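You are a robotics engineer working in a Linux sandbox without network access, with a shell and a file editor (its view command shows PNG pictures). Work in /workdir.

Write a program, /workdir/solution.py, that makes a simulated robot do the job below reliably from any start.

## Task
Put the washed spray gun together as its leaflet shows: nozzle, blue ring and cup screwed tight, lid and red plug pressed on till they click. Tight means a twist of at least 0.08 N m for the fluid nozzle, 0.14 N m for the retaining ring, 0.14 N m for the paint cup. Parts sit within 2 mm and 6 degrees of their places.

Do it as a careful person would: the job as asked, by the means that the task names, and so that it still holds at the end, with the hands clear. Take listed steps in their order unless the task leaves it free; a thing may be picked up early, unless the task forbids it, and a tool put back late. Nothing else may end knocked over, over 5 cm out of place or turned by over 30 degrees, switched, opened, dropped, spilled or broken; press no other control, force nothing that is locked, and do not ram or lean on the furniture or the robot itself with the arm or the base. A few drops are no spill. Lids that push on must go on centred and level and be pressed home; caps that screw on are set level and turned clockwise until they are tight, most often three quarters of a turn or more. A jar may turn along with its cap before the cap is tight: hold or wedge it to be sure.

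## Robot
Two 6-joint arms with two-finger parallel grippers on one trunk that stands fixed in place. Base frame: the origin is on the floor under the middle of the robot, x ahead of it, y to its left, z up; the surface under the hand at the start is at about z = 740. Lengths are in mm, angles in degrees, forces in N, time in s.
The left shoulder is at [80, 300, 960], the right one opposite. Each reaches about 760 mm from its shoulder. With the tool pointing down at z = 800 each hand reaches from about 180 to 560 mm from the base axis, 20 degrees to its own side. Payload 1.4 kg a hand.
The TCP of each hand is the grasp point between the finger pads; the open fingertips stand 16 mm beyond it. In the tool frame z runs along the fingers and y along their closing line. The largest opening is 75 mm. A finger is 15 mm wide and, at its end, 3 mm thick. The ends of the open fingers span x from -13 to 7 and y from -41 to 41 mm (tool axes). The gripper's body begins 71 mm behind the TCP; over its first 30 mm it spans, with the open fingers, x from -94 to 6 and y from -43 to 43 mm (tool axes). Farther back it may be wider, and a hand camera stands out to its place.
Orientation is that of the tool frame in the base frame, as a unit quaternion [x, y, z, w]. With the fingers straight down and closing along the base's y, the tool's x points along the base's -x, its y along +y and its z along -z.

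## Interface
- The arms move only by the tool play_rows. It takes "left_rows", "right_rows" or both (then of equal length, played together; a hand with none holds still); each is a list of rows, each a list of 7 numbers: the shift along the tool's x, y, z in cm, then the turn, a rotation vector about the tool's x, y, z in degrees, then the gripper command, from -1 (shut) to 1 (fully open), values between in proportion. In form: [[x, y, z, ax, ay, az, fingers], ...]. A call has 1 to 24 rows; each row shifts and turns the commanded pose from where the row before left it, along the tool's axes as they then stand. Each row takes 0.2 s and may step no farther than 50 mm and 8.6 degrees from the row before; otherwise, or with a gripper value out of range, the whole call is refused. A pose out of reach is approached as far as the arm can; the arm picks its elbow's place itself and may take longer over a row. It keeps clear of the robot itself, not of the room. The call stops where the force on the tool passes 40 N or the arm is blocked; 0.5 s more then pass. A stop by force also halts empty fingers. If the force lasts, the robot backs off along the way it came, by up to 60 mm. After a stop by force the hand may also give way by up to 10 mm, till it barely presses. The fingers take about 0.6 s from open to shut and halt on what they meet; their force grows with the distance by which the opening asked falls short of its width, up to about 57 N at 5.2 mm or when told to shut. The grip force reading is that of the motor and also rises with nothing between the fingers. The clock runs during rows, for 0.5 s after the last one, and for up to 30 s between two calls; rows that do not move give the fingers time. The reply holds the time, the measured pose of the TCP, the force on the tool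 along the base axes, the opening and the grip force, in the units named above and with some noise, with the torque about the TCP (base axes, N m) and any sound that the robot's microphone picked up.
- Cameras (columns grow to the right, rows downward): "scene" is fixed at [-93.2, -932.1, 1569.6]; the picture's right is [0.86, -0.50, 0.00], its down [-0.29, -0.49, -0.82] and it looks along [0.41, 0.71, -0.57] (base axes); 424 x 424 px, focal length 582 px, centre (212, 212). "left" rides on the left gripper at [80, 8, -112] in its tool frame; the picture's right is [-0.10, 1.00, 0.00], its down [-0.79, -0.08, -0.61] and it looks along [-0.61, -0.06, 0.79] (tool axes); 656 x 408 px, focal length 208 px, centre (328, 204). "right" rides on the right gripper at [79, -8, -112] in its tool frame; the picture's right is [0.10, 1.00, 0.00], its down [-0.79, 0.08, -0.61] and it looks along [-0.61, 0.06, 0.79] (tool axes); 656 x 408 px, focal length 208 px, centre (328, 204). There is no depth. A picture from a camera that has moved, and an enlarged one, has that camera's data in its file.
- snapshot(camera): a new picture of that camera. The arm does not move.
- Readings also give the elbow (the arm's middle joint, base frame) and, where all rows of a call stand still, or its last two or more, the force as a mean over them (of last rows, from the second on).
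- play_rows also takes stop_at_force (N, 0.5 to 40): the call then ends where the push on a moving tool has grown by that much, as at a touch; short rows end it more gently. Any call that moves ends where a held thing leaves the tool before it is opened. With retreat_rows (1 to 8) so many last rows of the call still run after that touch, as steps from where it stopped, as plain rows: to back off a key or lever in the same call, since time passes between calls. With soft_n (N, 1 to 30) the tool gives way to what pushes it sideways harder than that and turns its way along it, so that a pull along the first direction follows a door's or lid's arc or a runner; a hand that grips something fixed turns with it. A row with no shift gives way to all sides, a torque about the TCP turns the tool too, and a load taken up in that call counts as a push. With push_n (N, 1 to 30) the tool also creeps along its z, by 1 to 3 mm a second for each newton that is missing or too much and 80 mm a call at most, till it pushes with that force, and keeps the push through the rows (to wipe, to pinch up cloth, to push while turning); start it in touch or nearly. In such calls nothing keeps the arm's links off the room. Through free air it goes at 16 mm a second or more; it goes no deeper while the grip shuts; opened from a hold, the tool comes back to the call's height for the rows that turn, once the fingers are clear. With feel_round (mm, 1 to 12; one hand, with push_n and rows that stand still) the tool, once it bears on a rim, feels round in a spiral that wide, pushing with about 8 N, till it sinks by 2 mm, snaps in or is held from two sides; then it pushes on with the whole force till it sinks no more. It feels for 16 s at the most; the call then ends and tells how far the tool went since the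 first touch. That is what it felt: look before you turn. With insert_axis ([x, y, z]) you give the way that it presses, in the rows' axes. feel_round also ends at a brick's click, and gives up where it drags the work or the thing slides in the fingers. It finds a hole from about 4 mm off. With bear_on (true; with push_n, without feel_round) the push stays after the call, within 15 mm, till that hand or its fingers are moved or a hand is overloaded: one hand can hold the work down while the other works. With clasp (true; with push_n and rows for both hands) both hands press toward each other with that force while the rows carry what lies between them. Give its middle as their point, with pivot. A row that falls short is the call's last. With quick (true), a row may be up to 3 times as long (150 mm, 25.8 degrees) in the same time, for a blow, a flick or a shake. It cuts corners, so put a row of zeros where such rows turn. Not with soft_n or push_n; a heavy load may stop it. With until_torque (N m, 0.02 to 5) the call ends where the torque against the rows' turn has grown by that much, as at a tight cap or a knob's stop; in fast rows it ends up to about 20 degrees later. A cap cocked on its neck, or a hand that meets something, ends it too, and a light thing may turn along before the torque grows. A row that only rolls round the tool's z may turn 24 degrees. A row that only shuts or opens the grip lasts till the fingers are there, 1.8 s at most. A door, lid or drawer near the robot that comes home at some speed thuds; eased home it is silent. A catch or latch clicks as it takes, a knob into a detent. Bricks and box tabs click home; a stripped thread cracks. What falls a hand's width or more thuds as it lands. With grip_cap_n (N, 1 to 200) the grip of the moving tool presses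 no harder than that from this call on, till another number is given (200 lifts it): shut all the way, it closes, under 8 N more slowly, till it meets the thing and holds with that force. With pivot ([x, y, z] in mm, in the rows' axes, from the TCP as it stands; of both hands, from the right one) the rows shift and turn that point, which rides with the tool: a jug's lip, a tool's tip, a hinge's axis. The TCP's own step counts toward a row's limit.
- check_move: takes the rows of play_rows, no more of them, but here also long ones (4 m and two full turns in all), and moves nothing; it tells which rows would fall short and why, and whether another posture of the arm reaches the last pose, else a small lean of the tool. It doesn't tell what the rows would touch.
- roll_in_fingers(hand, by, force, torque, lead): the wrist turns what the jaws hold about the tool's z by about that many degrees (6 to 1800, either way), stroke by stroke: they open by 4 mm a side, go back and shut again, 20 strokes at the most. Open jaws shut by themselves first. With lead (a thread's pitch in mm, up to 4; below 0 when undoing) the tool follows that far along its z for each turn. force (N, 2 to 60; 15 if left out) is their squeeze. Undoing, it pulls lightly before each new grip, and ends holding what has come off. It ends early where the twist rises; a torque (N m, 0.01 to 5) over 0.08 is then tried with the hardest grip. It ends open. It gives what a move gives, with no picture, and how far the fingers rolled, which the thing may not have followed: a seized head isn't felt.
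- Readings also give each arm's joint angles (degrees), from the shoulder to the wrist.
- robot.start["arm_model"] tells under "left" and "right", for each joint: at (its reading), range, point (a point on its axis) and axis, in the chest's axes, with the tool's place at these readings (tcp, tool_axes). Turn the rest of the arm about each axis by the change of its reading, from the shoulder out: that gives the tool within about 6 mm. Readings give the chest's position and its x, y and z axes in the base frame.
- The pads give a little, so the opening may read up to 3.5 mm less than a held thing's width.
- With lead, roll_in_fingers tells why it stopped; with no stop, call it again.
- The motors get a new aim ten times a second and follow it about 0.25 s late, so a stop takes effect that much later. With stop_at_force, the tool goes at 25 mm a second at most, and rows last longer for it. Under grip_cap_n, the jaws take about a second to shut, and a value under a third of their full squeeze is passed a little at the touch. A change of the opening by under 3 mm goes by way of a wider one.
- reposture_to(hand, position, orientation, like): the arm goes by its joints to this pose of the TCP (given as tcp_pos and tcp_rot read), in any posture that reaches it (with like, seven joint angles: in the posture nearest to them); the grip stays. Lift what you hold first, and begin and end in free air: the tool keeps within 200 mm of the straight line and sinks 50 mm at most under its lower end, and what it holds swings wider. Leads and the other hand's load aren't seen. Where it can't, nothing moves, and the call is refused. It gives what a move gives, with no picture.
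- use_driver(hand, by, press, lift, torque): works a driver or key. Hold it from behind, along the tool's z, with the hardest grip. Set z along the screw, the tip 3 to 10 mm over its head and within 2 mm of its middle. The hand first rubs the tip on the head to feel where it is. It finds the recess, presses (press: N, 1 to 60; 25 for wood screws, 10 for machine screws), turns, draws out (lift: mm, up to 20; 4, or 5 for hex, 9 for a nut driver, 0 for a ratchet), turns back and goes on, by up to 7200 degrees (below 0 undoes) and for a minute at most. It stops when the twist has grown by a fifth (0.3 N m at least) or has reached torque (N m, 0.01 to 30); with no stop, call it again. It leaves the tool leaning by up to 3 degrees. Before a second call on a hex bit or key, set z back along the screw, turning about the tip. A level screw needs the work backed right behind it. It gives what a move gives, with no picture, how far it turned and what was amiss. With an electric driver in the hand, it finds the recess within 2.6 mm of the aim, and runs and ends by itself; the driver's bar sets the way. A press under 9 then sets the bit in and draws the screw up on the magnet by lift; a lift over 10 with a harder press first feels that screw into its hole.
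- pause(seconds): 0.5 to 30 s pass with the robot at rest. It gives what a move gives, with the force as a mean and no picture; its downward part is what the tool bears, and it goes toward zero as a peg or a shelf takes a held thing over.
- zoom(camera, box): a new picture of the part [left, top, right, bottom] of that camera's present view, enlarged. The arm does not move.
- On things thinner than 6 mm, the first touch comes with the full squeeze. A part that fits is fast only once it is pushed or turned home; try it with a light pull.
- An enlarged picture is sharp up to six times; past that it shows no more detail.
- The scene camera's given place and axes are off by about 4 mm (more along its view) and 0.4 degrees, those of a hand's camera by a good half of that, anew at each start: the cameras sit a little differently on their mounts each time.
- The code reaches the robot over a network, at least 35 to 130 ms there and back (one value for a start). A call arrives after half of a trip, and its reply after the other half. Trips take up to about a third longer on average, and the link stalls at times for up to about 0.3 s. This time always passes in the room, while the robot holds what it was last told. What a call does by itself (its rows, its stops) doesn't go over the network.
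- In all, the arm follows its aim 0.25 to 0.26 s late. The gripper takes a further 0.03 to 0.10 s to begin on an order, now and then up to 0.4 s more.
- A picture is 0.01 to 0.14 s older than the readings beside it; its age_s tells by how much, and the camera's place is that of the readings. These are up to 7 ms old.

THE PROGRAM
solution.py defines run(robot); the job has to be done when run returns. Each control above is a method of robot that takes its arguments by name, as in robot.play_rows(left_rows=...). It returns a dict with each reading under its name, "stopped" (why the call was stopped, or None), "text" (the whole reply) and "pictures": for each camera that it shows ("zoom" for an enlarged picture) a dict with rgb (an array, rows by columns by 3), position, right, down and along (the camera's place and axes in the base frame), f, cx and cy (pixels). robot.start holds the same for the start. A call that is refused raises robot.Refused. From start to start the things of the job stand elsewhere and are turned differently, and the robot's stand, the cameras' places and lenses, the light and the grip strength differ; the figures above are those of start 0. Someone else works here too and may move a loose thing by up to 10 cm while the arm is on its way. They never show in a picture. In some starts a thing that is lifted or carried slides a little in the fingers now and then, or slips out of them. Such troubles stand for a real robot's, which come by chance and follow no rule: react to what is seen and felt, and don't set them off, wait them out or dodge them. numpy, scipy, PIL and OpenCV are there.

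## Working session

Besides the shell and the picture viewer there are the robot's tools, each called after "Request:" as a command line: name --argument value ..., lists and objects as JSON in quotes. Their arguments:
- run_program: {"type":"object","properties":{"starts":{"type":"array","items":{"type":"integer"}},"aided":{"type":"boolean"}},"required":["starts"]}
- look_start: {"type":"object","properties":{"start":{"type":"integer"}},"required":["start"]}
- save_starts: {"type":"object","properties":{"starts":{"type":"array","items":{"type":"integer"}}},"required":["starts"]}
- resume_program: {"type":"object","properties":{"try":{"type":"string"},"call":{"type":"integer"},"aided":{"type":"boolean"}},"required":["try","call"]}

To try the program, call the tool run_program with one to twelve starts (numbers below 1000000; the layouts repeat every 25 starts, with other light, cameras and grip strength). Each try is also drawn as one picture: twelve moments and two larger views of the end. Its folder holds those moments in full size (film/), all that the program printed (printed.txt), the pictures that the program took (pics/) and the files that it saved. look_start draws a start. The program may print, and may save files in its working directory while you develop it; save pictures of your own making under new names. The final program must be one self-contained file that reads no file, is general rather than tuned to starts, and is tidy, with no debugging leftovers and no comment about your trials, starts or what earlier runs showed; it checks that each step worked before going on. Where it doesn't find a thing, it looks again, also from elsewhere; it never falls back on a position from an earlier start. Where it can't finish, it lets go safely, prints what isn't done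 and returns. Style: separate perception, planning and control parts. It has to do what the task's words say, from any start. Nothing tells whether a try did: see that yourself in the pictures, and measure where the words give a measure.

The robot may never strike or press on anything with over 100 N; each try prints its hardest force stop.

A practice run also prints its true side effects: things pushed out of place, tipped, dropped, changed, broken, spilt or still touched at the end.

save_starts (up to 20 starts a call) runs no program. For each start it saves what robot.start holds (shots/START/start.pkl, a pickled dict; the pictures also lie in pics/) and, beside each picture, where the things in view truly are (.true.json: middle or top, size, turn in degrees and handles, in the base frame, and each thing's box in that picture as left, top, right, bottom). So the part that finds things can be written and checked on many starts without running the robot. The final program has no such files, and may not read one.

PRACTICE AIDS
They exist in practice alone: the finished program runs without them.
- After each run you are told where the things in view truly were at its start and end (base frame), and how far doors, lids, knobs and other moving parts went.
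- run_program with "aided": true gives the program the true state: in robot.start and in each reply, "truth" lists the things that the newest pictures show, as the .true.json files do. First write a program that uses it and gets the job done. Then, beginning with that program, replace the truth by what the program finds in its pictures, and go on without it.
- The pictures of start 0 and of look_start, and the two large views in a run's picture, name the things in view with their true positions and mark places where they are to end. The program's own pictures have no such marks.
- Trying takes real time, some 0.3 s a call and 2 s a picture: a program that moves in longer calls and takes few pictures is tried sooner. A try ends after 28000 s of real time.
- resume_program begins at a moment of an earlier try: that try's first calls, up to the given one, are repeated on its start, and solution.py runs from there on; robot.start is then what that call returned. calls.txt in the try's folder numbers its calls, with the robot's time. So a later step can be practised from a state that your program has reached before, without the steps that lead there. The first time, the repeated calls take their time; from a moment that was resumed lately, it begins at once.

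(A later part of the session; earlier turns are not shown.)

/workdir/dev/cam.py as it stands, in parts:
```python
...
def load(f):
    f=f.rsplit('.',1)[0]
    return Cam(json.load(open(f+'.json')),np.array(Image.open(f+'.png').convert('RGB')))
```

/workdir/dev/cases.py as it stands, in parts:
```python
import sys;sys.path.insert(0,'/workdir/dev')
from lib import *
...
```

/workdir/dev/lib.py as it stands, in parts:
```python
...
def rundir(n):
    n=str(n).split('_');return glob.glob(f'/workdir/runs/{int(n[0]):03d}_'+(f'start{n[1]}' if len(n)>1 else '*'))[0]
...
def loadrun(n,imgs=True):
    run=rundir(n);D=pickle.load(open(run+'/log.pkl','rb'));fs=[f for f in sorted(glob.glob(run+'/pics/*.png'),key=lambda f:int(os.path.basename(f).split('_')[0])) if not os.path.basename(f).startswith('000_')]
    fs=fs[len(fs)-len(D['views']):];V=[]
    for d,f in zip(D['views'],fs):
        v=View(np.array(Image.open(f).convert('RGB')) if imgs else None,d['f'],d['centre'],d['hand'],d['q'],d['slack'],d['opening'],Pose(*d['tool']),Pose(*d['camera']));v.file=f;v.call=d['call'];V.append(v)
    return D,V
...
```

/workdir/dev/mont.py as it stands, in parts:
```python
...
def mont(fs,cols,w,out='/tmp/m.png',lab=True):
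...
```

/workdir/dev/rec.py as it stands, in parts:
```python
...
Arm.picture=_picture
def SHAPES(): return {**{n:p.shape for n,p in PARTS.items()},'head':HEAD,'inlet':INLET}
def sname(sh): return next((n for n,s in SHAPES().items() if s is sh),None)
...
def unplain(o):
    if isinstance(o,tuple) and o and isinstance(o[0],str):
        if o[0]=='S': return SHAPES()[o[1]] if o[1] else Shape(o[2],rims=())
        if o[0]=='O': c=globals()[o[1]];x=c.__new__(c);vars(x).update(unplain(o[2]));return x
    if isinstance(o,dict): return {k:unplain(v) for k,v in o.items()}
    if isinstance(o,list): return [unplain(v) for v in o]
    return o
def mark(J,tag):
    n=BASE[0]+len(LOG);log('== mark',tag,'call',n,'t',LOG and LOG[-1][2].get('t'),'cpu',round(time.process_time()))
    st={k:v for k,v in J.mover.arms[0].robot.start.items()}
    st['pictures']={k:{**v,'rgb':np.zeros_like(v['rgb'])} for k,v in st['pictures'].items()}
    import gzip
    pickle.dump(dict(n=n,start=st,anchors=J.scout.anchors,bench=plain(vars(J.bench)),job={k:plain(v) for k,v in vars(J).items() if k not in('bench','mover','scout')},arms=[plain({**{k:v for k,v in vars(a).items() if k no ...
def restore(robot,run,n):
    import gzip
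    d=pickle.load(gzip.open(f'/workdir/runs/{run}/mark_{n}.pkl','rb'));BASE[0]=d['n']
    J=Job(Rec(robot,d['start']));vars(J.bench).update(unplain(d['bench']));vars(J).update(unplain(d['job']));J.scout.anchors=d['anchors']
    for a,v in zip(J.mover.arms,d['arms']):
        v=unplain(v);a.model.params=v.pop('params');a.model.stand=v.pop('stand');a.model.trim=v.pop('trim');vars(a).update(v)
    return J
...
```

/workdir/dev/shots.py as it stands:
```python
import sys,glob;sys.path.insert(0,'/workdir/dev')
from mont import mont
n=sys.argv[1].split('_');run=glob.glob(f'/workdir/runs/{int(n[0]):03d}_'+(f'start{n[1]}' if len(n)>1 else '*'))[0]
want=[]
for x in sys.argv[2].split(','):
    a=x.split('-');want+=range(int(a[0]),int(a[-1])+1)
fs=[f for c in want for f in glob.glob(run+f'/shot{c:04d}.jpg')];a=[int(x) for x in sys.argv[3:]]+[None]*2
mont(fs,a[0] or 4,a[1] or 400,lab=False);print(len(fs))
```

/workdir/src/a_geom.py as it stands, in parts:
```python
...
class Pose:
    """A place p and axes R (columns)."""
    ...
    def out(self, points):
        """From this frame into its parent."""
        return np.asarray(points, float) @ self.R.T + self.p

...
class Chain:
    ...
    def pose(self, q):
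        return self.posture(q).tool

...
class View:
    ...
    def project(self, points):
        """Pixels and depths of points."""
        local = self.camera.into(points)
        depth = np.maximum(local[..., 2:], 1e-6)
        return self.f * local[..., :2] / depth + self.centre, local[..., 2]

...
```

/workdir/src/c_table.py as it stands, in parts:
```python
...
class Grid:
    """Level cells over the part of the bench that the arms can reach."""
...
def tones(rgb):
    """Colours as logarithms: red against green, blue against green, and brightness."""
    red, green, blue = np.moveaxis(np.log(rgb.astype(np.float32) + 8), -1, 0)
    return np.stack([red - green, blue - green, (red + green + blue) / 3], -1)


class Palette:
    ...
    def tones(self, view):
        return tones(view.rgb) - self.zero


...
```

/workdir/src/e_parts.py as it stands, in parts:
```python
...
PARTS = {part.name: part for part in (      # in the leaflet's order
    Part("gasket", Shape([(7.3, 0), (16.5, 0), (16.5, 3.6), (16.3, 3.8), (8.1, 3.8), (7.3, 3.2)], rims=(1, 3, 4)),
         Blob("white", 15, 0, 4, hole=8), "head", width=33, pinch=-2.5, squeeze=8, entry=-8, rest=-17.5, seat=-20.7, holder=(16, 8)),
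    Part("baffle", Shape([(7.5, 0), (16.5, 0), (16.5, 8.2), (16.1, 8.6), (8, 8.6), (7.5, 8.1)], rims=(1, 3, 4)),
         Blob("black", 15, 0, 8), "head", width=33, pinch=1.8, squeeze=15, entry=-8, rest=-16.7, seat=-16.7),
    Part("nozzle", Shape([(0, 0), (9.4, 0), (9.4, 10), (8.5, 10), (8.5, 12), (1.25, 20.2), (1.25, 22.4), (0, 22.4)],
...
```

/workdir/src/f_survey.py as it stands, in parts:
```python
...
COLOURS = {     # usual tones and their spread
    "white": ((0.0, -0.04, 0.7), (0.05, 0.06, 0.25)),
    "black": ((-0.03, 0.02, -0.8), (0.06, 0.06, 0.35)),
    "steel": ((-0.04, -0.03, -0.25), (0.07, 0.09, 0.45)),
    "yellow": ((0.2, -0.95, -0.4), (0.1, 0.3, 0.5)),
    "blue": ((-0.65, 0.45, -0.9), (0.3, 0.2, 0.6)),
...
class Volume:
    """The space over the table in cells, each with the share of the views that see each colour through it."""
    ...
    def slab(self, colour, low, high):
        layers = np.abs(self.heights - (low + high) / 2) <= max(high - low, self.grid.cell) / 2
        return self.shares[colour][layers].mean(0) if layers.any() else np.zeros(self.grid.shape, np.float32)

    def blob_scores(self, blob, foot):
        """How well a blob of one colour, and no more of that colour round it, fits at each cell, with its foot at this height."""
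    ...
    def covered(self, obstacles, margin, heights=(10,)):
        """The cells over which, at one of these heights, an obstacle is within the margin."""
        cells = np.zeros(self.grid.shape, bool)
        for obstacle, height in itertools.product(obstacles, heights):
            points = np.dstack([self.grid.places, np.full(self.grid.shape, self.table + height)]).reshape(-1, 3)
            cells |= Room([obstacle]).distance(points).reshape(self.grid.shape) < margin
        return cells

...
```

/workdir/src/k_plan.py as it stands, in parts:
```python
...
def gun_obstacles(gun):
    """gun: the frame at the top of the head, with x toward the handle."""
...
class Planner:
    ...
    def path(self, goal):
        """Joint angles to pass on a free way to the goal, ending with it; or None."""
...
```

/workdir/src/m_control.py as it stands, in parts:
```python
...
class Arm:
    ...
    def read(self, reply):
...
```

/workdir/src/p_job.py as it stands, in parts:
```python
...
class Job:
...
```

```bash
cd /workdir && grep -n "" runs/035_start4/log.txt | sed -n '/MOUNT cup 0/,/MOUNT cup 1/p' | cut -c1-190 | head -50; grep "spot_part: cup" runs/035_start4/log.txt | cut -c1-170 | head -12; echo; grep "spot_part: ring" runs/035_start28/log.txt | cut -c1-170 | head -24; echo; sed -n '/MOUNT plug/,$p' runs/035_start8/log.txt | cut -c1-190
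```

```text
326: 498 MOUNT cup 0
327: 498  survey 0
328: 550   find_parts _
329: 551    aim_camera: right True heading 24 dist 241
330: 552    spot_part: strainer right guess [ 414.59 -141.54  735.11] -> [-1.43 -0.83 -0.62] y-0 s0.71 n471 c0.87 TRUE 421 -142 740 y-103 t0
331: 553    aim_camera: right True heading -12 dist 241
332: 554    spot_part: plug right guess [ 612.21 -223.31  741.11] -> [ 0.16 -1.53 -0.18] y-0 s0.63 n157 c0.93 TRUE 620 -225 746 y-90 t0
333: 554    spot_part: plug right guess [ 612.21 -223.31  735.11] -> [ 2.48 -2.05  3.46] y0 s0.69 n233 c0.93 TRUE 620 -225 746 y-90 t0
334: 555    aim_camera: right True heading 8 dist 241
335: 556    spot_part: lid right guess [ 379.61 -255.91  735.11] -> [-3.01  1.37 -0.44] y0 s0.75 n542 c0.91 TRUE 384 -254 740 y-95 t0
336: 557    aim_camera: right True heading 0 dist 239
337: 558    spot_part: cup right guess [ 538.6  -292.89  743.11] -> NONE (Fit(cup[ 528.23 -292.69  742.41] y0.0 t0.0 s0.35 n478) c0.91) TRUE 535 -291 746 y-90 t3
338: 558    spot_part: cup right guess [ 538.6  -292.89  735.11] -> NONE (Fit(cup[ 536.37 -293.17  736.2 ] y0.0 t0.0 s0.40 n520) c0.91) TRUE 535 -291 746 y-90 t3
339: 559    aim_camera: right True heading -39 dist 237
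340: 560    spot_part: cup right guess [ 538.6  -292.89  743.11] -> NONE (Fit(cup[ 529.3  -293.88  742.3 ] y-0.0 t0.0 s0.34 n478) c0.91) TRUE 535 -291 746 y-90 t3
341: 560    spot_part: cup right guess [ 538.6  -292.89  735.11] -> NONE (Fit(cup[ 536.37 -300.62  734.74] y-0.0 t0.0 s0.36 n522) c0.91) TRUE 535 -291 746 y-90 t3
342: 562    aim_camera: left True heading 6 dist 281
343: 563    spot_part: cup left guess [691.19 354.78 743.11] -> NONE (Fit(cup[686.   359.44 743.49] y-0.0 t0.0 s0.27 n466) c0.91) TRUE 535 -291 746 y-90 t3
344: 563    spot_part: cup left guess [691.19 354.78 735.11] -> NONE (Fit(cup[695.83 359.23 735.62] y0.0 t0.0 s0.27 n556) c0.91) TRUE 535 -291 746 y-90 t3
345: 563    aim_camera: left True heading 6 dist 282
346: 564    spot_part: cup left guess [691.19 354.78 743.11] -> NONE (Fit(cup[686.39 359.5  743.16] y0.0 t0.0 s0.29 n465) c0.91) TRUE 535 -291 746 y-90 t3
347: 564    spot_part: cup left guess [691.19 354.78 735.11] -> NONE (Fit(cup[694.93 359.51 735.94] y-0.0 t0.0 s0.29 n512) c0.91) TRUE 535 -291 746 y-90 t3
348: 566    aim_camera: right True heading 28 dist 241
349: 567    spot_part: cup right guess [439.35 -99.14 743.11] -> NONE (Fit(cup[444.97 -80.31 741.97] y0.0 t0.0 s0.31 n498) c0.91) TRUE 535 -291 746 y-90 t3
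350: 567    spot_part: cup right guess [439.35 -99.14 735.11] -> NONE (Fit(cup[ 456.11 -109.21  735.25] y0.0 t0.0 s0.29 n556) c0.91) TRUE 535 -291 746 y-90 t3
351: 568    aim_camera: right True heading -12 dist 280
352: 569    spot_part: cup right guess [439.35 -99.14 743.11] -> NONE (Fit(cup[447.52 -92.47 743.15] y-0.0 t0.0 s0.33 n502) c0.91) TRUE 535 -291 746 y-90 t3
353: 569    spot_part: cup right guess [439.35 -99.14 735.11] -> NONE (Fit(cup[456.04 -92.98 734.57] y0.0 t0.0 s0.33 n552) c0.91) TRUE 535 -291 746 y-90 t3
354: 571    aim_camera: left True heading 15 dist 241
355: 572    spot_part: cup left guess [414.07 395.34 743.11] -> NONE (Fit(cup[391.78 399.62 743.36] y0.0 t0.0 s0.27 n477) c0.91) TRUE 535 -291 746 y-90 t3
356: 572    spot_part: cup left guess [414.07 395.34 735.11] -> NONE (Fit(cup[397.85 401.88 735.7 ] y-0.0 t0.0 s0.27 n514) c0.91) TRUE 535 -291 746 y-90 t3
357: 573    aim_camera: left True heading -25 dist 239
358: 574    spot_part: cup left guess [414.07 395.34 743.11] -> NONE (Fit(cup[397.93 393.35 743.18] y-0.0 t0.0 s0.26 n477) c0.91) TRUE 535 -291 746 y-90 t3
359: 574    spot_part: cup left guess [414.07 395.34 735.11] -> NONE (Fit(cup[408.6  416.23 734.81] y-0.0 t0.0 s0.29 n514) c0.91) TRUE 535 -291 746 y-90 t3
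360: 574   find_parts: clutter [ 513 -445  570   72   30] [446 142  49  52   8] [485 370  64  33  18] [582 450 252  57  30] [491 300  28  58  18] [ 533 -270  136   82   22] [597 372  28  61 
361: 574  !! TROUBLE cup it is not to be seen
362: 575 == mark cup call 575 t 963.8 cpu 89
363: 575 MOUNT cup 1
  79    spot_part: cup right guess [ 543.52 -292.08  743.11] -> NONE (Fit(cup[ 527.66 -289.63  744.22] y0.0 t0.0 s0.40 n477) c0.90) TRUE 535 -290 748 y-90 t0
  79    spot_part: cup right guess [ 543.52 -292.08  735.11] -> NONE (Fit(cup[ 535.23 -288.09  736.05] y-0.0 t0.0 s0.38 n519) c0.90) TRUE 535 -290 748 y-90 t0
  81    spot_part: cup right guess [ 543.52 -292.08  743.11] -> NONE (Fit(cup[ 528.46 -289.8   743.34] y-0.0 t0.0 s0.42 n478) c0.90) TRUE 535 -290 748 y-90 t0
  81    spot_part: cup right guess [ 543.52 -292.08  735.11] -> NONE (Fit(cup[ 534.73 -295.34  736.28] y-0.0 t0.0 s0.36 n522) c0.90) TRUE 535 -290 748 y-90 t0
  84    spot_part: cup left guess [691.72 354.96 743.11] -> NONE (Fit(cup[699.94 361.   743.63] y0.0 t0.0 s0.30 n503) c0.90) TRUE 535 -290 748 y-90 t0
  84    spot_part: cup left guess [691.72 354.96 735.11] -> NONE (Fit(cup[697.06 361.01 735.08] y0.0 t0.0 s0.31 n512) c0.90) TRUE 535 -290 748 y-90 t0
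  85    spot_part: cup left guess [691.72 354.96 743.11] -> NONE (Fit(cup[701.52 360.96 743.16] y-0.0 t0.0 s0.33 n501) c0.90) TRUE 535 -290 748 y-90 t0
  85    spot_part: cup left guess [691.72 354.96 735.11] -> NONE (Fit(cup[672.35 365.73 735.47] y0.0 t0.0 s0.23 n503) c0.90) TRUE 535 -290 748 y-90 t0
  88    spot_part: cup right guess [439.73 -99.   743.11] -> NONE (Fit(cup[447.5  -80.14 742.84] y0.0 t0.0 s0.27 n497) c0.90) TRUE 535 -290 748 y-90 t0
  88    spot_part: cup right guess [439.73 -99.   735.11] -> NONE (Fit(cup[433.66 -81.61 736.02] y-0.0 t0.0 s0.28 n513) c0.90) TRUE 535 -290 748 y-90 t0
  90    spot_part: cup right guess [439.73 -99.   743.11] -> NONE (Fit(cup[437.06 -81.49 741.3 ] y0.0 t0.0 s0.29 n477) c0.90) TRUE 535 -290 748 y-90 t0
  90    spot_part: cup right guess [439.73 -99.   735.11] -> NONE (Fit(cup[438.83 -76.89 734.67] y0.0 t0.0 s0.27 n500) c0.90) TRUE 535 -290 748 y-90 t0

  64    spot_part: ring left guess [413.16  80.81 734.97] -> NONE (Fit(ring[408.55  91.81 734.73] y0.0 t0.0 s0.34 n425) c0.74) TRUE 714 126 740 y-115 t0
  66    spot_part: ring left guess [413.16  80.81 734.97] -> NONE (Fit(ring[399.76  84.22 735.13] y0.0 t0.0 s0.35 n419) c0.74) TRUE 714 126 740 y-115 t0
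  69    spot_part: ring right guess [ 518.85 -128.62  734.97] -> NONE (Fit(ring[ 532.42 -117.26  735.03] y-0.0 t0.0 s0.29 n416) c0.74) TRUE 714 126 740 y-115 t0
  71    spot_part: ring right guess [ 518.85 -128.62  734.97] -> NONE (Fit(ring[ 535.94 -126.08  734.74] y0.0 t0.0 s0.30 n415) c0.74) TRUE 714 126 740 y-115 t0
  73    spot_part: ring right guess [ 590.83 -258.68  734.97] -> NONE (Fit(ring[ 597.17 -239.    734.76] y-0.0 t0.0 s0.29 n393) c0.74) TRUE 714 126 740 y-115 t0
  74    spot_part: ring right guess [ 590.83 -258.68  734.97] -> NONE (Fit(ring[ 597.11 -239.07  735.22] y-0.0 t0.0 s0.32 n417) c0.74) TRUE 714 126 740 y-115 t0
 381    spot_part: ring right guess [ 517.38 -124.73  734.97] -> NONE (Fit(ring[ 536.78 -123.57  734.97] y-0.0 t0.0 s0.31 n417) c0.81) TRUE 714 126 740 y-115 t0
 383    spot_part: ring right guess [ 517.38 -124.73  734.97] -> NONE (Fit(ring[ 536.13 -126.65  735.54] y-0.0 t0.0 s0.30 n415) c0.81) TRUE 714 126 740 y-115 t0
 385    spot_part: ring right guess [ 582.43 -254.25  734.97] -> NONE (Fit(ring[ 565.96 -240.4   735.49] y0.0 t0.0 s0.34 n380) c0.81) TRUE 714 126 740 y-115 t0
 386    spot_part: ring right guess [ 582.43 -254.25  734.97] -> NONE (Fit(ring[ 591.15 -256.62  735.3 ] y0.0 t0.0 s0.32 n416) c0.81) TRUE 714 126 740 y-115 t0
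 389    spot_part: ring left guess [561.79  60.71 734.97] -> NONE (Fit(ring[558.99  64.38 734.85] y0.0 t0.0 s0.32 n419) c0.81) TRUE 714 126 740 y-115 t0
 391    spot_part: ring left guess [561.79  60.71 734.97] -> NONE (Fit(ring[549.12  44.99 735.49] y0.0 t0.0 s0.38 n419) c0.81) TRUE 714 126 740 y-115 t0
 455    spot_part: ring right guess [ 514.68 -128.56  734.97] -> NONE (Fit(ring[ 529.7  -116.13  735.32] y0.0 t0.0 s0.31 n416) c0.91) TRUE 714 126 740 y-115 t0
 457    spot_part: ring right guess [ 514.68 -128.56  734.97] -> NONE (Fit(ring[ 535.09 -126.6   735.32] y0.0 t0.0 s0.29 n415) c0.91) TRUE 714 126 740 y-115 t0
 459    spot_part: ring right guess [ 592.35 -254.46  734.97] -> NONE (Fit(ring[ 598.21 -234.42  735.07] y0.0 t0.0 s0.30 n418) c0.91) TRUE 714 126 740 y-115 t0
 460    spot_part: ring right guess [ 592.35 -254.46  734.97] -> NONE (Fit(ring[ 599.8  -234.68  733.83] y-0.0 t0.0 s0.32 n396) c0.91) TRUE 714 126 740 y-115 t0
 463    spot_part: ring left guess [461.   414.   734.97] -> NONE (Fit(ring[453.29 422.96 734.91] y0.0 t0.0 s0.31 n417) c0.91) TRUE 714 126 740 y-115 t0
 465    spot_part: ring left guess [461.   414.   734.97] -> NONE (Fit(ring[478.01 410.73 735.38] y0.0 t0.0 s0.32 n414) c0.91) TRUE 714 126 740 y-115 t0
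 529    spot_part: ring right guess [ 585.64 -261.36  734.97] -> NONE (Fit(ring[ 582.31 -270.77  735.02] y0.0 t0.0 s0.35 n344) c0.90) TRUE 714 126 740 y-115 t0
 530    spot_part: ring right guess [ 585.64 -261.36  734.97] -> NONE (Fit(ring[ 581.76 -271.33  734.92] y0.0 t0.0 s0.32 n340) c0.90) TRUE 714 126 740 y-115 t0
 533    spot_part: ring left guess [560.46  49.91 734.97] -> NONE (Fit(ring[553.79  56.3  735.16] y-0.0 t0.0 s0.35 n420) c0.90) TRUE 714 126 740 y-115 t0
 535    spot_part: ring left guess [560.46  49.91 734.97] -> NONE (Fit(ring[559.33  41.1  734.46] y-0.0 t0.0 s0.33 n419) c0.90) TRUE 714 126 740 y-115 t0
 538    spot_part: ring right guess [ 589.91 -124.17  734.97] -> NONE (Fit(ring[ 592.78 -113.25  734.68] y0.0 t0.0 s0.34 n415) c0.90) TRUE 714 126 740 y-115 t0
 540    spot_part: ring right guess [ 589.91 -124.17  734.97] -> NONE (Fit(ring[ 598.31 -132.15  734.85] y0.0 t0.0 s0.36 n434) c0.90) TRUE 714 126 740 y-115 t0

 895 MOUNT plug 0
 895  all_in_place [ 614.12 -223.29  741.  ]
 897   aim_camera: right True heading 7 dist 240
 898   spot_part: plug right guess [ 614.12 -223.29  741.12] -> [ 0.05 -1.38 -0.11] y-0 s0.78 n221 c0.92 TRUE 620 -225 746 y-90 t0
 898   spot_part: plug right guess [ 614.12 -223.29  735.12] -> [ 2.01 -1.15  3.9 ] y-0 s0.77 n232 c0.92 TRUE 620 -225 746 y-90 t0
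 898  choose_grasp: True right Grasp(take 8 lean 30 open 26.0 lift [ 0.   0.  35.1] put 21 span [-49.2  90.8])
 898  pick
 901   spot_part: plug right guess [ 614.17 -224.67  741.01] -> [ 0.65  0.34 -0.03] y-0 s0.82 n220 c0.91 TRUE 620 -225 746 y-90 t0
 905   spot_part: plug right guess [ 614.82 -224.32  740.98] -> [-0.6  -0.33 -0.11] y-0 s0.91 n157 c0.91 TRUE 620 -225 746 y-90 t0
 907   take: op12.5 F[-3.8 -0.4 -0.6]
 909  pick: None [143.42 -80.86 -72.1 ] tilt [ 0.   -0.02] F[-0.5  0.2 -1.7] T-0.02 op12.5 TRUE 620 -226 795 y-92 t1
 909  bring
 911   aim_camera: left True heading -37 dist 332
 912   anchor: right [-0.42 -0.91 -0.62] span 2.4 s0.77 n739
 913   anchor: left [-0.03  0.41 -0.49] span 2.1 s0.58 n780
 913   relate: plug [ -0.8   -0.25 110.28] tilt [-0.09 -0.78] moved [2.04 0.71 0.15] s0.59 n251 TRUE 475 -145 978 y-79 t1
 914  bring: None [ 0.7  -0.03 95.73] tilt [-0.18 -0.36] F[-0.9  0.2  1.4] T0.0 op12.7 TRUE 475 -144 965 y-79 t0
 914  set_on
 914   line_up 91.40
 918    anchor: right [0.2  0.37 0.31] span 2.4 s0.74 n717
 919    relate: plug [-0.48 -0.06 91.4 ] tilt [-0.05  0.13] moved [-0.02 -0.03 -0.06] s0.55 n251 TRUE 475 -145 959 y-79 t0
 919   line_up: None [-0.48 -0.06 91.4 ] tilt [-0.05  0.13] F[ 1.1  0.5 -0.6] T0.01 op12.7 TRUE 475 -145 959 y-79 t0
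 923      >> heard: snap
 924   lower: 83.47 [ 0.47 -0.24 82.68] tilt [0.06 0.14] F[2.4 1.4 4.6] T0.01 op12.7 TRUE 475 -145 951 y-80 t1
 926   anchor: right [-0.36  0.3  -0.2 ] span 2.2 s0.75 n667
 927   relate: plug [-0.74 -0.12 83.15] tilt [0.47 0.05] moved [ 0.    0.14 -0.05] s0.57 n200 TRUE 475 -145 951 y-83 t1
 927  set_on: None [-0.74 -0.12 83.15] tilt [0.47 0.05] F[-0.6  0.2 -3.6] T-0.04 op12.5 TRUE 475 -145 951 y-83 t1
 927  press_home
 928      >> heard: pop
 928  press_home: None [ 0.53  0.43 84.33] tilt [0.67 0.12] F[-2.3 -1.3 -1.5] T0.01 op12.3 TRUE 475 -145 952 y-84 t1
 930  let_go: None  F[-4.1 -1.3 -2.4] T-0.02 op26.4 TRUE 475 -145 952 y-84 t0
 930  is_seated
 930   aim_camera: left True heading -37 dist 332
 931   anchor: right [ 0.46 -0.19  0.27] span 2.6 s0.73 n680
 932   relate: plug [ 0.64 -0.18 83.59] tilt [-2.73  1.7 ] moved [ 0.64 -0.18  1.19] s0.57 n441 TRUE 475 -145 952 y-84 t0
 932  is_seated: True  F[-4.1 -1.3 -2.4] T-0.02 op26.4 TRUE 475 -145 952 y-84 t0
 934 END cpu 124 ['gasket', 'baffle', 'nozzle', 'air cap', 'ring', 'filter', 'cup', 'strainer', 'lid', 'plug']
```

```bash
cd /workdir && python3 dev/shots.py 35_4 79,81,558,560 2 700; ls runs/035_start28/pics | head -30; cat dev/mont.py
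```

```text
4
000_left.json
000_left.png
000_right.json
000_right.png
000_scene.json
000_scene.png
003_left.json
003_left.png
006_left.json
006_left.png
008_left.json
008_left.png
011_left.json
011_left.png
014_left.json
014_left.png
016_left.json
016_left.png
019_left.json
019_left.png
021_left.json
021_left.png
024_left.json
024_left.png
026_left.json
026_left.png
029_left.json
029_left.png
031_left.json
031_left.png
import sys,glob
from PIL import Image,ImageDraw
def mont(fs,cols,w,out='/tmp/m.png',lab=True):
    ims=[Image.open(f).convert('RGB') if isinstance(f,str) else Image.fromarray(f) for f in fs]
    h=max(int(w*i.size[1]/i.size[0]) for i in ims)
    W=Image.new('RGB',(w*cols,h*((len(ims)+cols-1)//cols)))
    for i,m in enumerate(ims):
        m=m.resize((w,int(w*m.size[1]/m.size[0])),Image.LANCZOS)
        if lab: ImageDraw.Draw(m).text((2,2),fs[i].split('/')[-1][:-4] if isinstance(fs[i],str) else str(i),fill=(255,255,0))
        W.paste(m,(w*(i%cols),h*(i//cols)))
    W.save(out)
if __name__=='__main__':
    mont(sys.argv[3:],int(sys.argv[1]),int(sys.argv[2]))
```

View /tmp/m.png

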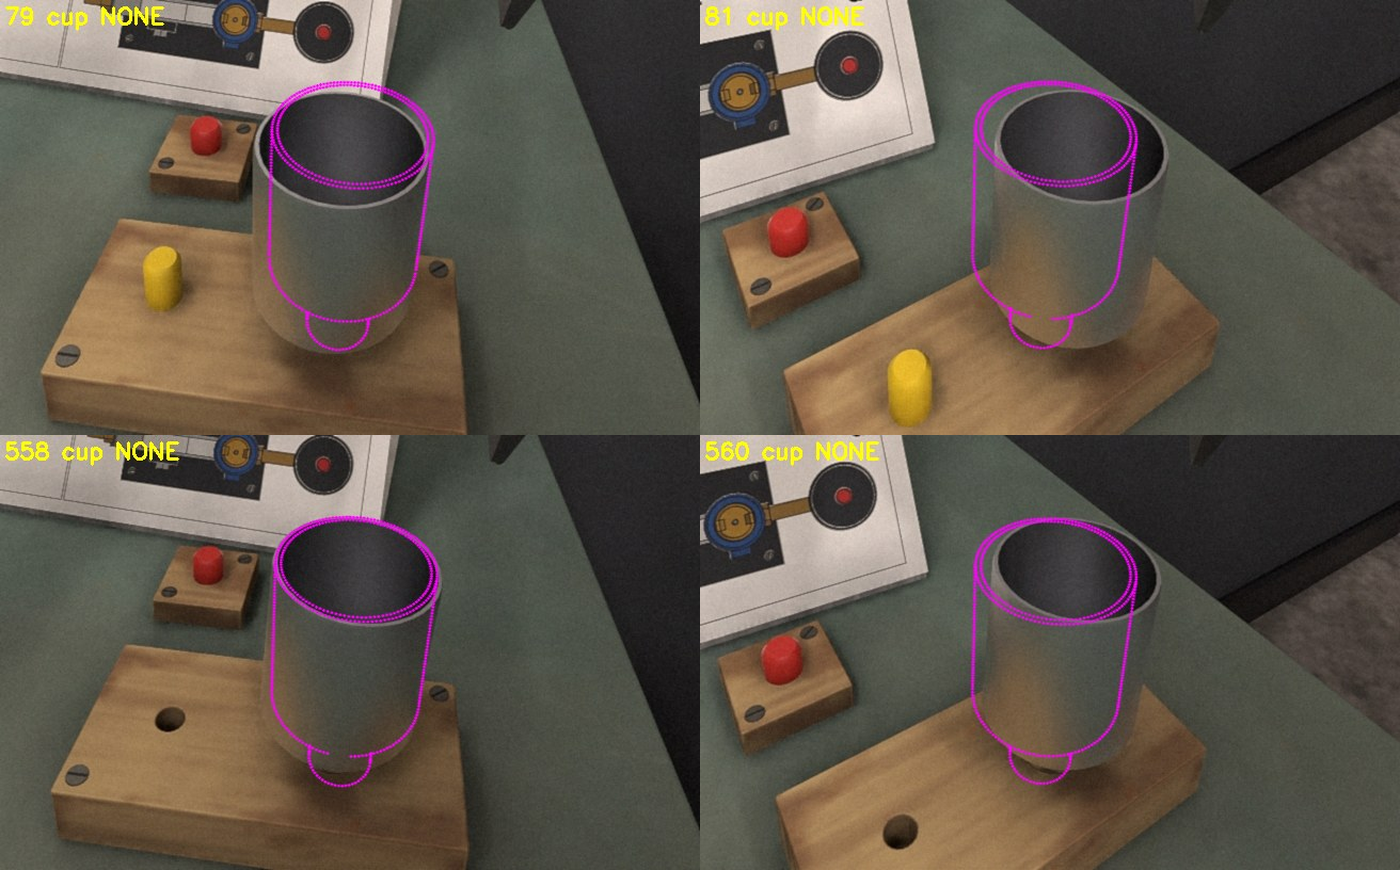

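```bash
cd /workdir && python3 dev/mont.py 2 700 runs/035_start28/pics/006_left.png runs/035_start28/pics/019_left.png runs/035_start28/pics/021_left.png runs/035_start28/pics/024_left.png; sed -n '/MOUNT cup 0/,/MOUNT strainer/p' runs/035_start6/log.txt | grep -v anchor | cut -c1-150 | head -60
```

```text
 484 MOUNT cup 0
 484  all_in_place [ 526.08 -290.95  743.07]
 486   aim_camera: right True heading 17 dist 241
 487   spot_part: strainer right guess [ 410.79 -194.14  735.38] -> [-0.38 -0.34  0.73] y-0 s0.87 n472 c0.87 TRUE 419 -193 740 y-87 t0
 488   aim_camera: right True heading 7 dist 241
 489   spot_part: plug right guess [ 610.3  -226.55  741.38] -> [ 0.14  0.33 -0.28] y0 s0.79 n221 c0.93 TRUE 620 -225 746 y-90 t0
 489   spot_part: plug right guess [ 610.3  -226.55  735.38] -> [2.15 0.59 3.7 ] y0 s0.78 n233 c0.93 TRUE 620 -225 746 y-90 t0
 490   aim_camera: right True heading 1 dist 240
 491   spot_part: cup right guess [ 526.08 -290.95  743.38] -> [-0.16  0.36  0.57] y-0 s0.68 n463 c0.66 TRUE 535 -290 748 y-90 t0
 491   spot_part: cup right guess [ 526.08 -290.95  735.38] -> NONE (Fit(cup[ 528.85 -290.87  737.97] y0.0 t0.0 s0.34 n512) c0.66) TRUE 535 -290 748 y
 491  choose_grasp: True right Grasp(take 1 lean 30 open 62.0 lift [ 0.  0. 65.] put 21 span [-49.25  90.75])
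 491  pick
 494   spot_part: cup right guess [ 525.92 -290.59  743.95] -> [ 0.17 -0.97 -0.93] y-0 s0.68 n476 c0.68 TRUE 535 -290 748 y-90 t0
 498   spot_part: cup right guess [ 526.09 -291.56  743.01] -> [-0.01  0.09 -0.25] y-0 s0.68 n479 c0.68 TRUE 535 -290 748 y-90 t0
 499   take: op49.5 F[-0.1  0.6  1.3]
 501  pick: None [  57.47 -145.73  -40.  ] tilt [0.38 0.02] F[ 0.6  0.2 -2.8] T-0.03 op49.5 TRUE 534 -290 827 y-90 t1
 501  bring
 503   aim_camera: left True heading -38 dist 331
 505   relate: cup [-1.54  2.25 41.02] tilt [ 0.48 -0.38] moved [0.91 0.52 0.42] s0.52 n597 TRUE 474 -143 908 y-70 t1
 507  bring: None [-0.1  -0.3  22.34] tilt [-0.04 -0.05] F[ 2.3  1.4 -0.7] T-0.01 op49.5 TRUE 475 -147 889 y-70 t0
 507  set_on
 507   line_up 3
 514    relate: cup [-1.16 -1.73  1.91] tilt [0.04 0.02] moved [-0.11 -0.07  0.05] s0.49 n700 TRUE 475 -146 869 y-70 t0
 520    relate: cup [-0.22 -0.46  2.22] tilt [-0.1  -0.01] moved [ 0.04  0.08 -0.05] s0.54 n702 TRUE 475 -145 870 y-70 t0
 520   line_up: None [-0.22 -0.46  2.22] tilt [-0.1  -0.01] F[-1.9  0.2 -1.3] T-0.01 op49.5 TRUE 475 -145 870 y-70 t0
 526   lower: -6.86 [ 0.13 -0.17 -8.01] tilt [-0.06 -0.01] F[0.5 1.2 6.8] T0.06 op49.5 TRUE 475 -145 860 y-70 t0
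 527   line_up -2.86
 530    relate: cup [-0.4  -0.48 -2.44] tilt [-0.12  0.06] moved [-0.13 -0.12 -0.15] s0.58 n701 TRUE 475 -145 865 y-71 t0
 530   line_up: None [-0.4  -0.48 -2.44] tilt [-0.12  0.06] F[-4.2 -0.9 -1.7] T0.02 op49.5 TRUE 475 -145 865 y-71 t0
 534   lower: -7.04 [ 0.14 -0.05 -8.28] tilt [0.05 0.05] F[-4.2 -1.7  7.3] T0.02 op49.5 TRUE 475 -145 860 y-71 t0
 537   relate: cup [-0.6  -0.22 -6.79] tilt [0.13 0.09] moved [-0.15 -0.04 -0.26] s0.58 n705 TRUE 475 -145 861 y-71 t0
 538   line_up -2.79
 540    relate: cup [-0.57 -0.22 -3.29] tilt [-0.01 -0.03] moved [0.08 0.03 0.05] s0.52 n702 TRUE 475 -145 864 y-71 t0
 540   line_up: None [-0.57 -0.22 -3.29] tilt [-0.01 -0.03] F[-0.2  0.5 -3.2] T0.04 op49.5 TRUE 475 -145 864 y-71 t0
 544   lower: -7.29 [ 0.35  0.21 -8.3 ] tilt [-0.08 -0.06] F[ 0.7 -0.4  5.9] T0.0 op49.5 TRUE 475 -145 860 y-71 t0
 547   relate: cup [-0.95 -0.49 -6.38] tilt [0.28 0.18] moved [-0.76 -0.33  0.11] s0.53 n705 TRUE 475 -145 861 y-71 t0
 548   line_up -2.38
 550    relate: cup [-0.76 -0.4  -3.04] tilt [0.13 0.09] moved [ 0.12  0.02 -0.04] s0.50 n703 TRUE 476 -145 864 y-71 t0
 550   line_up: None [-0.76 -0.4  -3.04] tilt [0.13 0.09] F[ 0.2  0.5 -2.7] T-0.04 op49.5 TRUE 476 -145 864 y-71 t0
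 554   lower: -7.21 [ 0.13 -0.02 -8.4 ] tilt [-0.1  -0.03] F[1.7 0.7 7. ] T-0.01 op49.5 TRUE 475 -145 860 y-71 t0
 557   relate: cup [-1.33 -0.62 -6.28] tilt [0.25 0.14] moved [-0.64 -0.26  0.07] s0.52 n704 TRUE 475 -145 860 y-71 t0
 558   line_up -2.28
 560    relate: cup [-0.61 -0.3  -2.09] tilt [0.07 0.03] moved [ 0.26  0.15 -0.08] s0.54 n700 TRUE 475 -145 865 y-71 t0
 560   line_up: None [-0.61 -0.3  -2.09] tilt [0.07 0.03] F[-0.6 -1.  -3.3] T-0.03 op49.5 TRUE 475 -145 865 y-71 t0
 564   lower: -6.79 [-0.31 -0.11 -8.4 ] tilt [-0.1   0.02] F[-0.3 -0.7  9.5] T0.01 op49.5 TRUE 475 -145 860 y-71 t0
 565   line_up -2.79
 567    relate: cup [-0.26 -0.89 -3.67] tilt [0.18 0.07] moved [-0.   -0.01 -0.22] s0.53 n700 TRUE 476 -145 863 y-71 t0
 567   line_up: None [-0.26 -0.89 -3.67] tilt [0.18 0.07] F[-1.   0.3 -2.5] T-0.04 op49.5 TRUE 476 -145 863 y-71 t0
 570   lower: -6.87 [ 0.43  0.1  -8.35] tilt [-0.27 -0.08] F[ 0.2 -0.7  8.7] T0.0 op49.5 TRUE 475 -145 860 y-71 t0
 571   !! set_on the cup does not go on
 571  !! TROUBLE cup the cup does not go on
 573 MOUNT cup 1
 573  bring
 575   aim_camera: left True heading -38 dist 330
 577   relate: cup [ 0.01  0.03 39.38] tilt [0.51 0.2 ] moved [-0.33 -0.09 -0.13] s0.57 n597 TRUE 476 -145 907 y-71 t0
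 580  bring: None [-0.36 -0.04 22.59] tilt [-0.11  0.07] F[ 2.9  1.3 -1.3] T-0.01 op49.5 TRUE 475 -145 889 y-71 t0
 580  set_on
 580   line_up 3
 583    relate: cup [0.02 0.13 3.  ] tilt [-0.71  0.01] moved [ 0.34  0.03 -0.21] s0.53 n703 TRUE 475 -145 870 y-71 t0
 583   line_up: None [0.02 0.13 3.  ] tilt [-0.71  0.01] F[-2.4 -0.2  1. ] T-0.06 op49.5 TRUE 475 -145 870 y-71 t0
```

View /tmp/m.png

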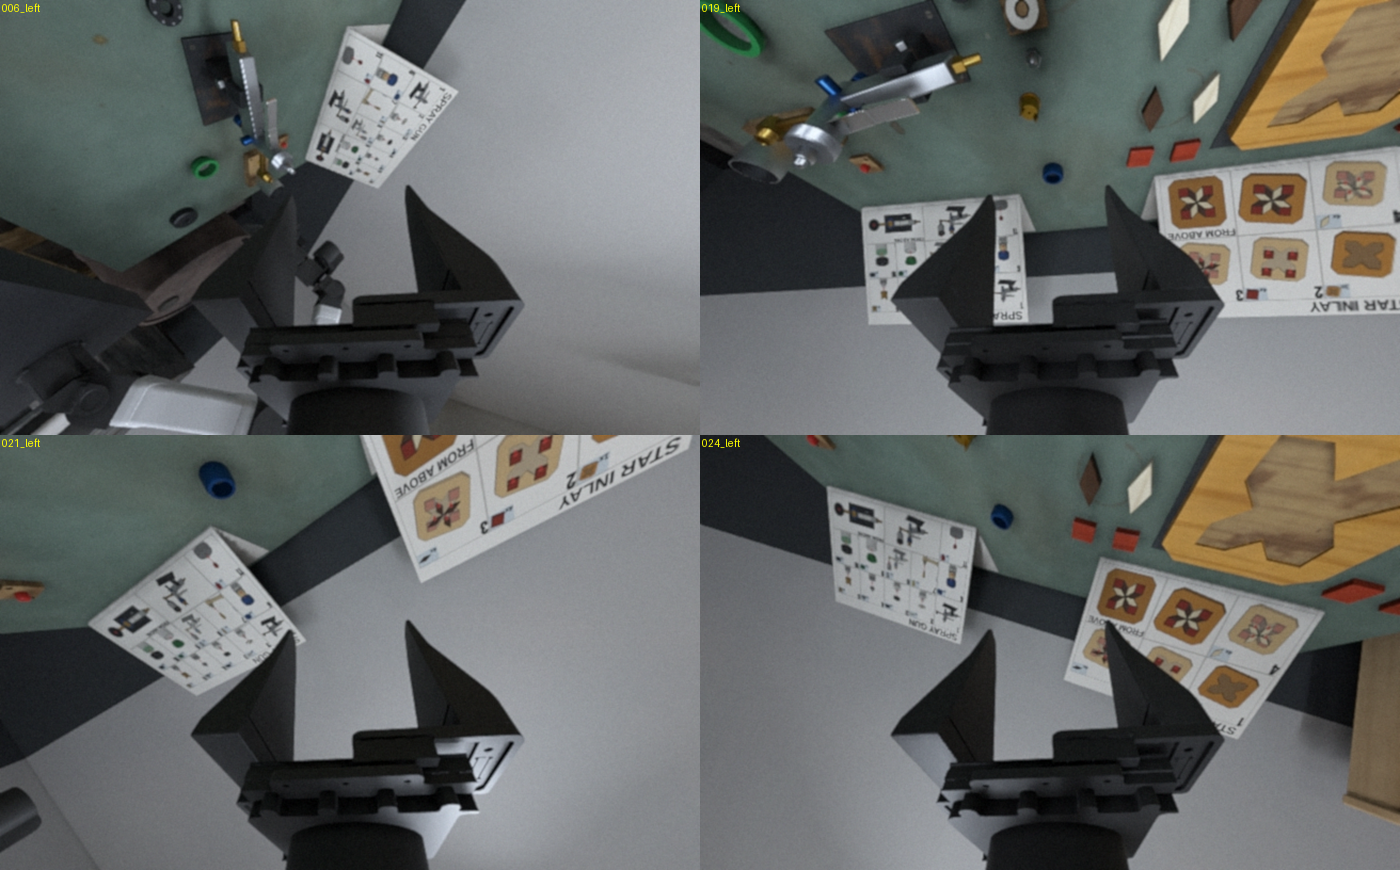

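```bash
cd /workdir && cat dev/cases.py; cat > dev/off.py <<'EOF'
import sys;sys.path.insert(0,'/workdir/dev')
from lib import *
import lib,gzip
_src=open('/workdir/dev/rec.py').read()
exec(_src[_src.index('def SHAPES'):_src.index('def mark(')].replace('globals()[o[1]]','vars(lib)[o[1]]'))
def markjob(run,n=None):
    fs=sorted(glob.glob(rundir(run)+'/mark_*.pkl'),key=lambda f:int(f.split('_')[-1][:-4]))
    d=pickle.load(gzip.open(fs[1] if n is None else rundir(run)+f'/mark_{n}.pkl','rb'))
    class R: start=d['start']
    J=Job(R);vars(J.bench).update(unplain(d['bench']));J.scout.anchors=d['anchors'];J.done=d['job']['done']
    for a,v in zip(J.mover.arms,d['arms']):
        v=unplain(v);a.model.params=v.pop('params');a.model.stand=v.pop('stand');a.model.trim=v.pop('trim');vars(a).update(v)
    return J
def getviews(run,keep):
    D,V=loadrun(run,False);out=[]
    for v,d in zip(V,D['views']):
        if keep(v):
            v.rgb=np.array(Image.open(v.file).convert('RGB'));v.foreign=d['foreign'] and (Pose(*d['foreign'][:2]),d['foreign'][2]);out.append(v)
    return out
EOF
cat > /tmp/a.py <<'EOF'
import sys;sys.path.insert(0,'/workdir/dev')
from off import *
J=markjob('35_28');b=J.bench
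V=getviews('35_28',lambda v:v.call<56 and v.f<250);print(len(V))
vol=Volume(V,b.palettes,b.table,[*COLOURS,'table'],Grid(3),111)
fx=[vol.covered(gun_obstacles(b.gun),8),vol.covered(b.boards,12,range(10,300,20)),vol.seen[1]<.5]
hidden = np.pad(np.uint8(vol.hidden()[1]), 20, mode="edge")
large = cv2.dilate(cv2.erode(hidden, np.ones((27, 27), np.uint8)), np.ones((39, 39), np.uint8))[20:-20, 20:-20] > 0
s=vol.blob_scores(PARTS['ring'].blob,0)
c=(int((706-230)/3),int((126+480)/3));print(s[c],[f[c] for f in fx],large[c],vol.seen[1][c],vol.slab('blue',2,22)[c])
for o in b.boards: print(o.pose.p,o.half)
g=lambda a:np.uint8(np.dstack([np.clip(a,0,1)*255]*3))[::-1,::-1]
mont([g(s*2+.3),g(fx[0]*.3+fx[1]*.5+large*.2),g(vol.seen[1]/10),g(vol.slab('blue',2,22))],2,640)
v=[v for v in V if v.call in(19,20,21)]
for x in v:
    px=x.project(np.array([706,126,b.table+12]))[0].astype(int);print(x.call,px,b.palettes['left'].tones(x)[px[1]-3:px[1]+4:2,px[0]].round(2).tolist(),x.rgb[px[1],px[0]])
EOF
python3 /tmp/a.py
```

```text
import sys;sys.path.insert(0,'/workdir/dev')
from lib import *
import lib
def SHAPES(): return {**{n:p.shape for n,p in PARTS.items()},'head':HEAD,'inlet':INLET}
def unplain(o):
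    if isinstance(o,tuple) and o and isinstance(o[0],str):
        if o[0]=='S': return SHAPES()[o[1]] if o[1] else Shape(o[2],rims=())
        if o[0]=='O': c=getattr(lib,o[1]);x=c.__new__(c);vars(x).update(unplain(o[2]));return x
    if isinstance(o,dict): return {k:unplain(v) for k,v in o.items()}
    if isinstance(o,list): return [unplain(v) for v in o]
    return o
def getview(run,D,call,_c={}):
    if run not in _c:
        fs=[f for f in sorted(glob.glob(run+'/pics/*.png'),key=lambda f:int(os.path.basename(f).split('_')[0])) if not os.path.basename(f).startswith('000_')]
        _c[run]=dict(zip([d['call'] for d in D['views']],zip(D['views'],fs[len(fs)-len(D['views']):])))
    d,f=_c[run][call]
    v=View(np.array(Image.open(f).convert('RGB')),d['f'],d['centre'],d['hand'],d['q'],d['slack'],d['opening'],Pose(*d['tool']),Pose(*d['camera']));v.call=call
    if d['foreign']: v.foreign=(Pose(*d['foreign'][:2]),d['foreign'][2])
    return v
def cases(runs,name=None):
    for r in runs:
        run=rundir(r);D=pickle.load(open(run+'/log.pkl','rb'))
        for c in D['cases']:
            n=c['out'][2]['shape'][1]
            if name in(None,n):
                c=unplain(c);c['name']=n;c['run']=r;c['views']=[getview(run,D,k) for k in c['calls']];yield c
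24
0.47256392 [np.False_, np.False_, np.False_] False 4.905996 0.88747126
[ 835.75 -183.53  875.17] [220.43 178.87   5.04]
[843.24 517.66 870.86] [193.06 174.07   5.1 ]
19 [283  77] [[-0.8299999833106995, 0.5199999809265137, -0.9200000166893005], [-0.6499999761581421, 0.44999998807907104, -0.6200000047683716], [-0.6700000166893005, 0.5199999809265137, -0.8700000047683716], [-0.75, 0.5600000023841858, -1.3700000047683716]] [19 44 76]
21 [288  32] [[-0.9200000166893005, 0.5099999904632568, -0.9900000095367432], [-0.8500000238418579, 0.5299999713897705, -0.800000011920929], [-0.6399999856948853, 0.47999998927116394, -0.46000000834465027], [-0.4300000071525574, 0.41999998688697815, -0.41999998688697815]] [16 46 86]
```

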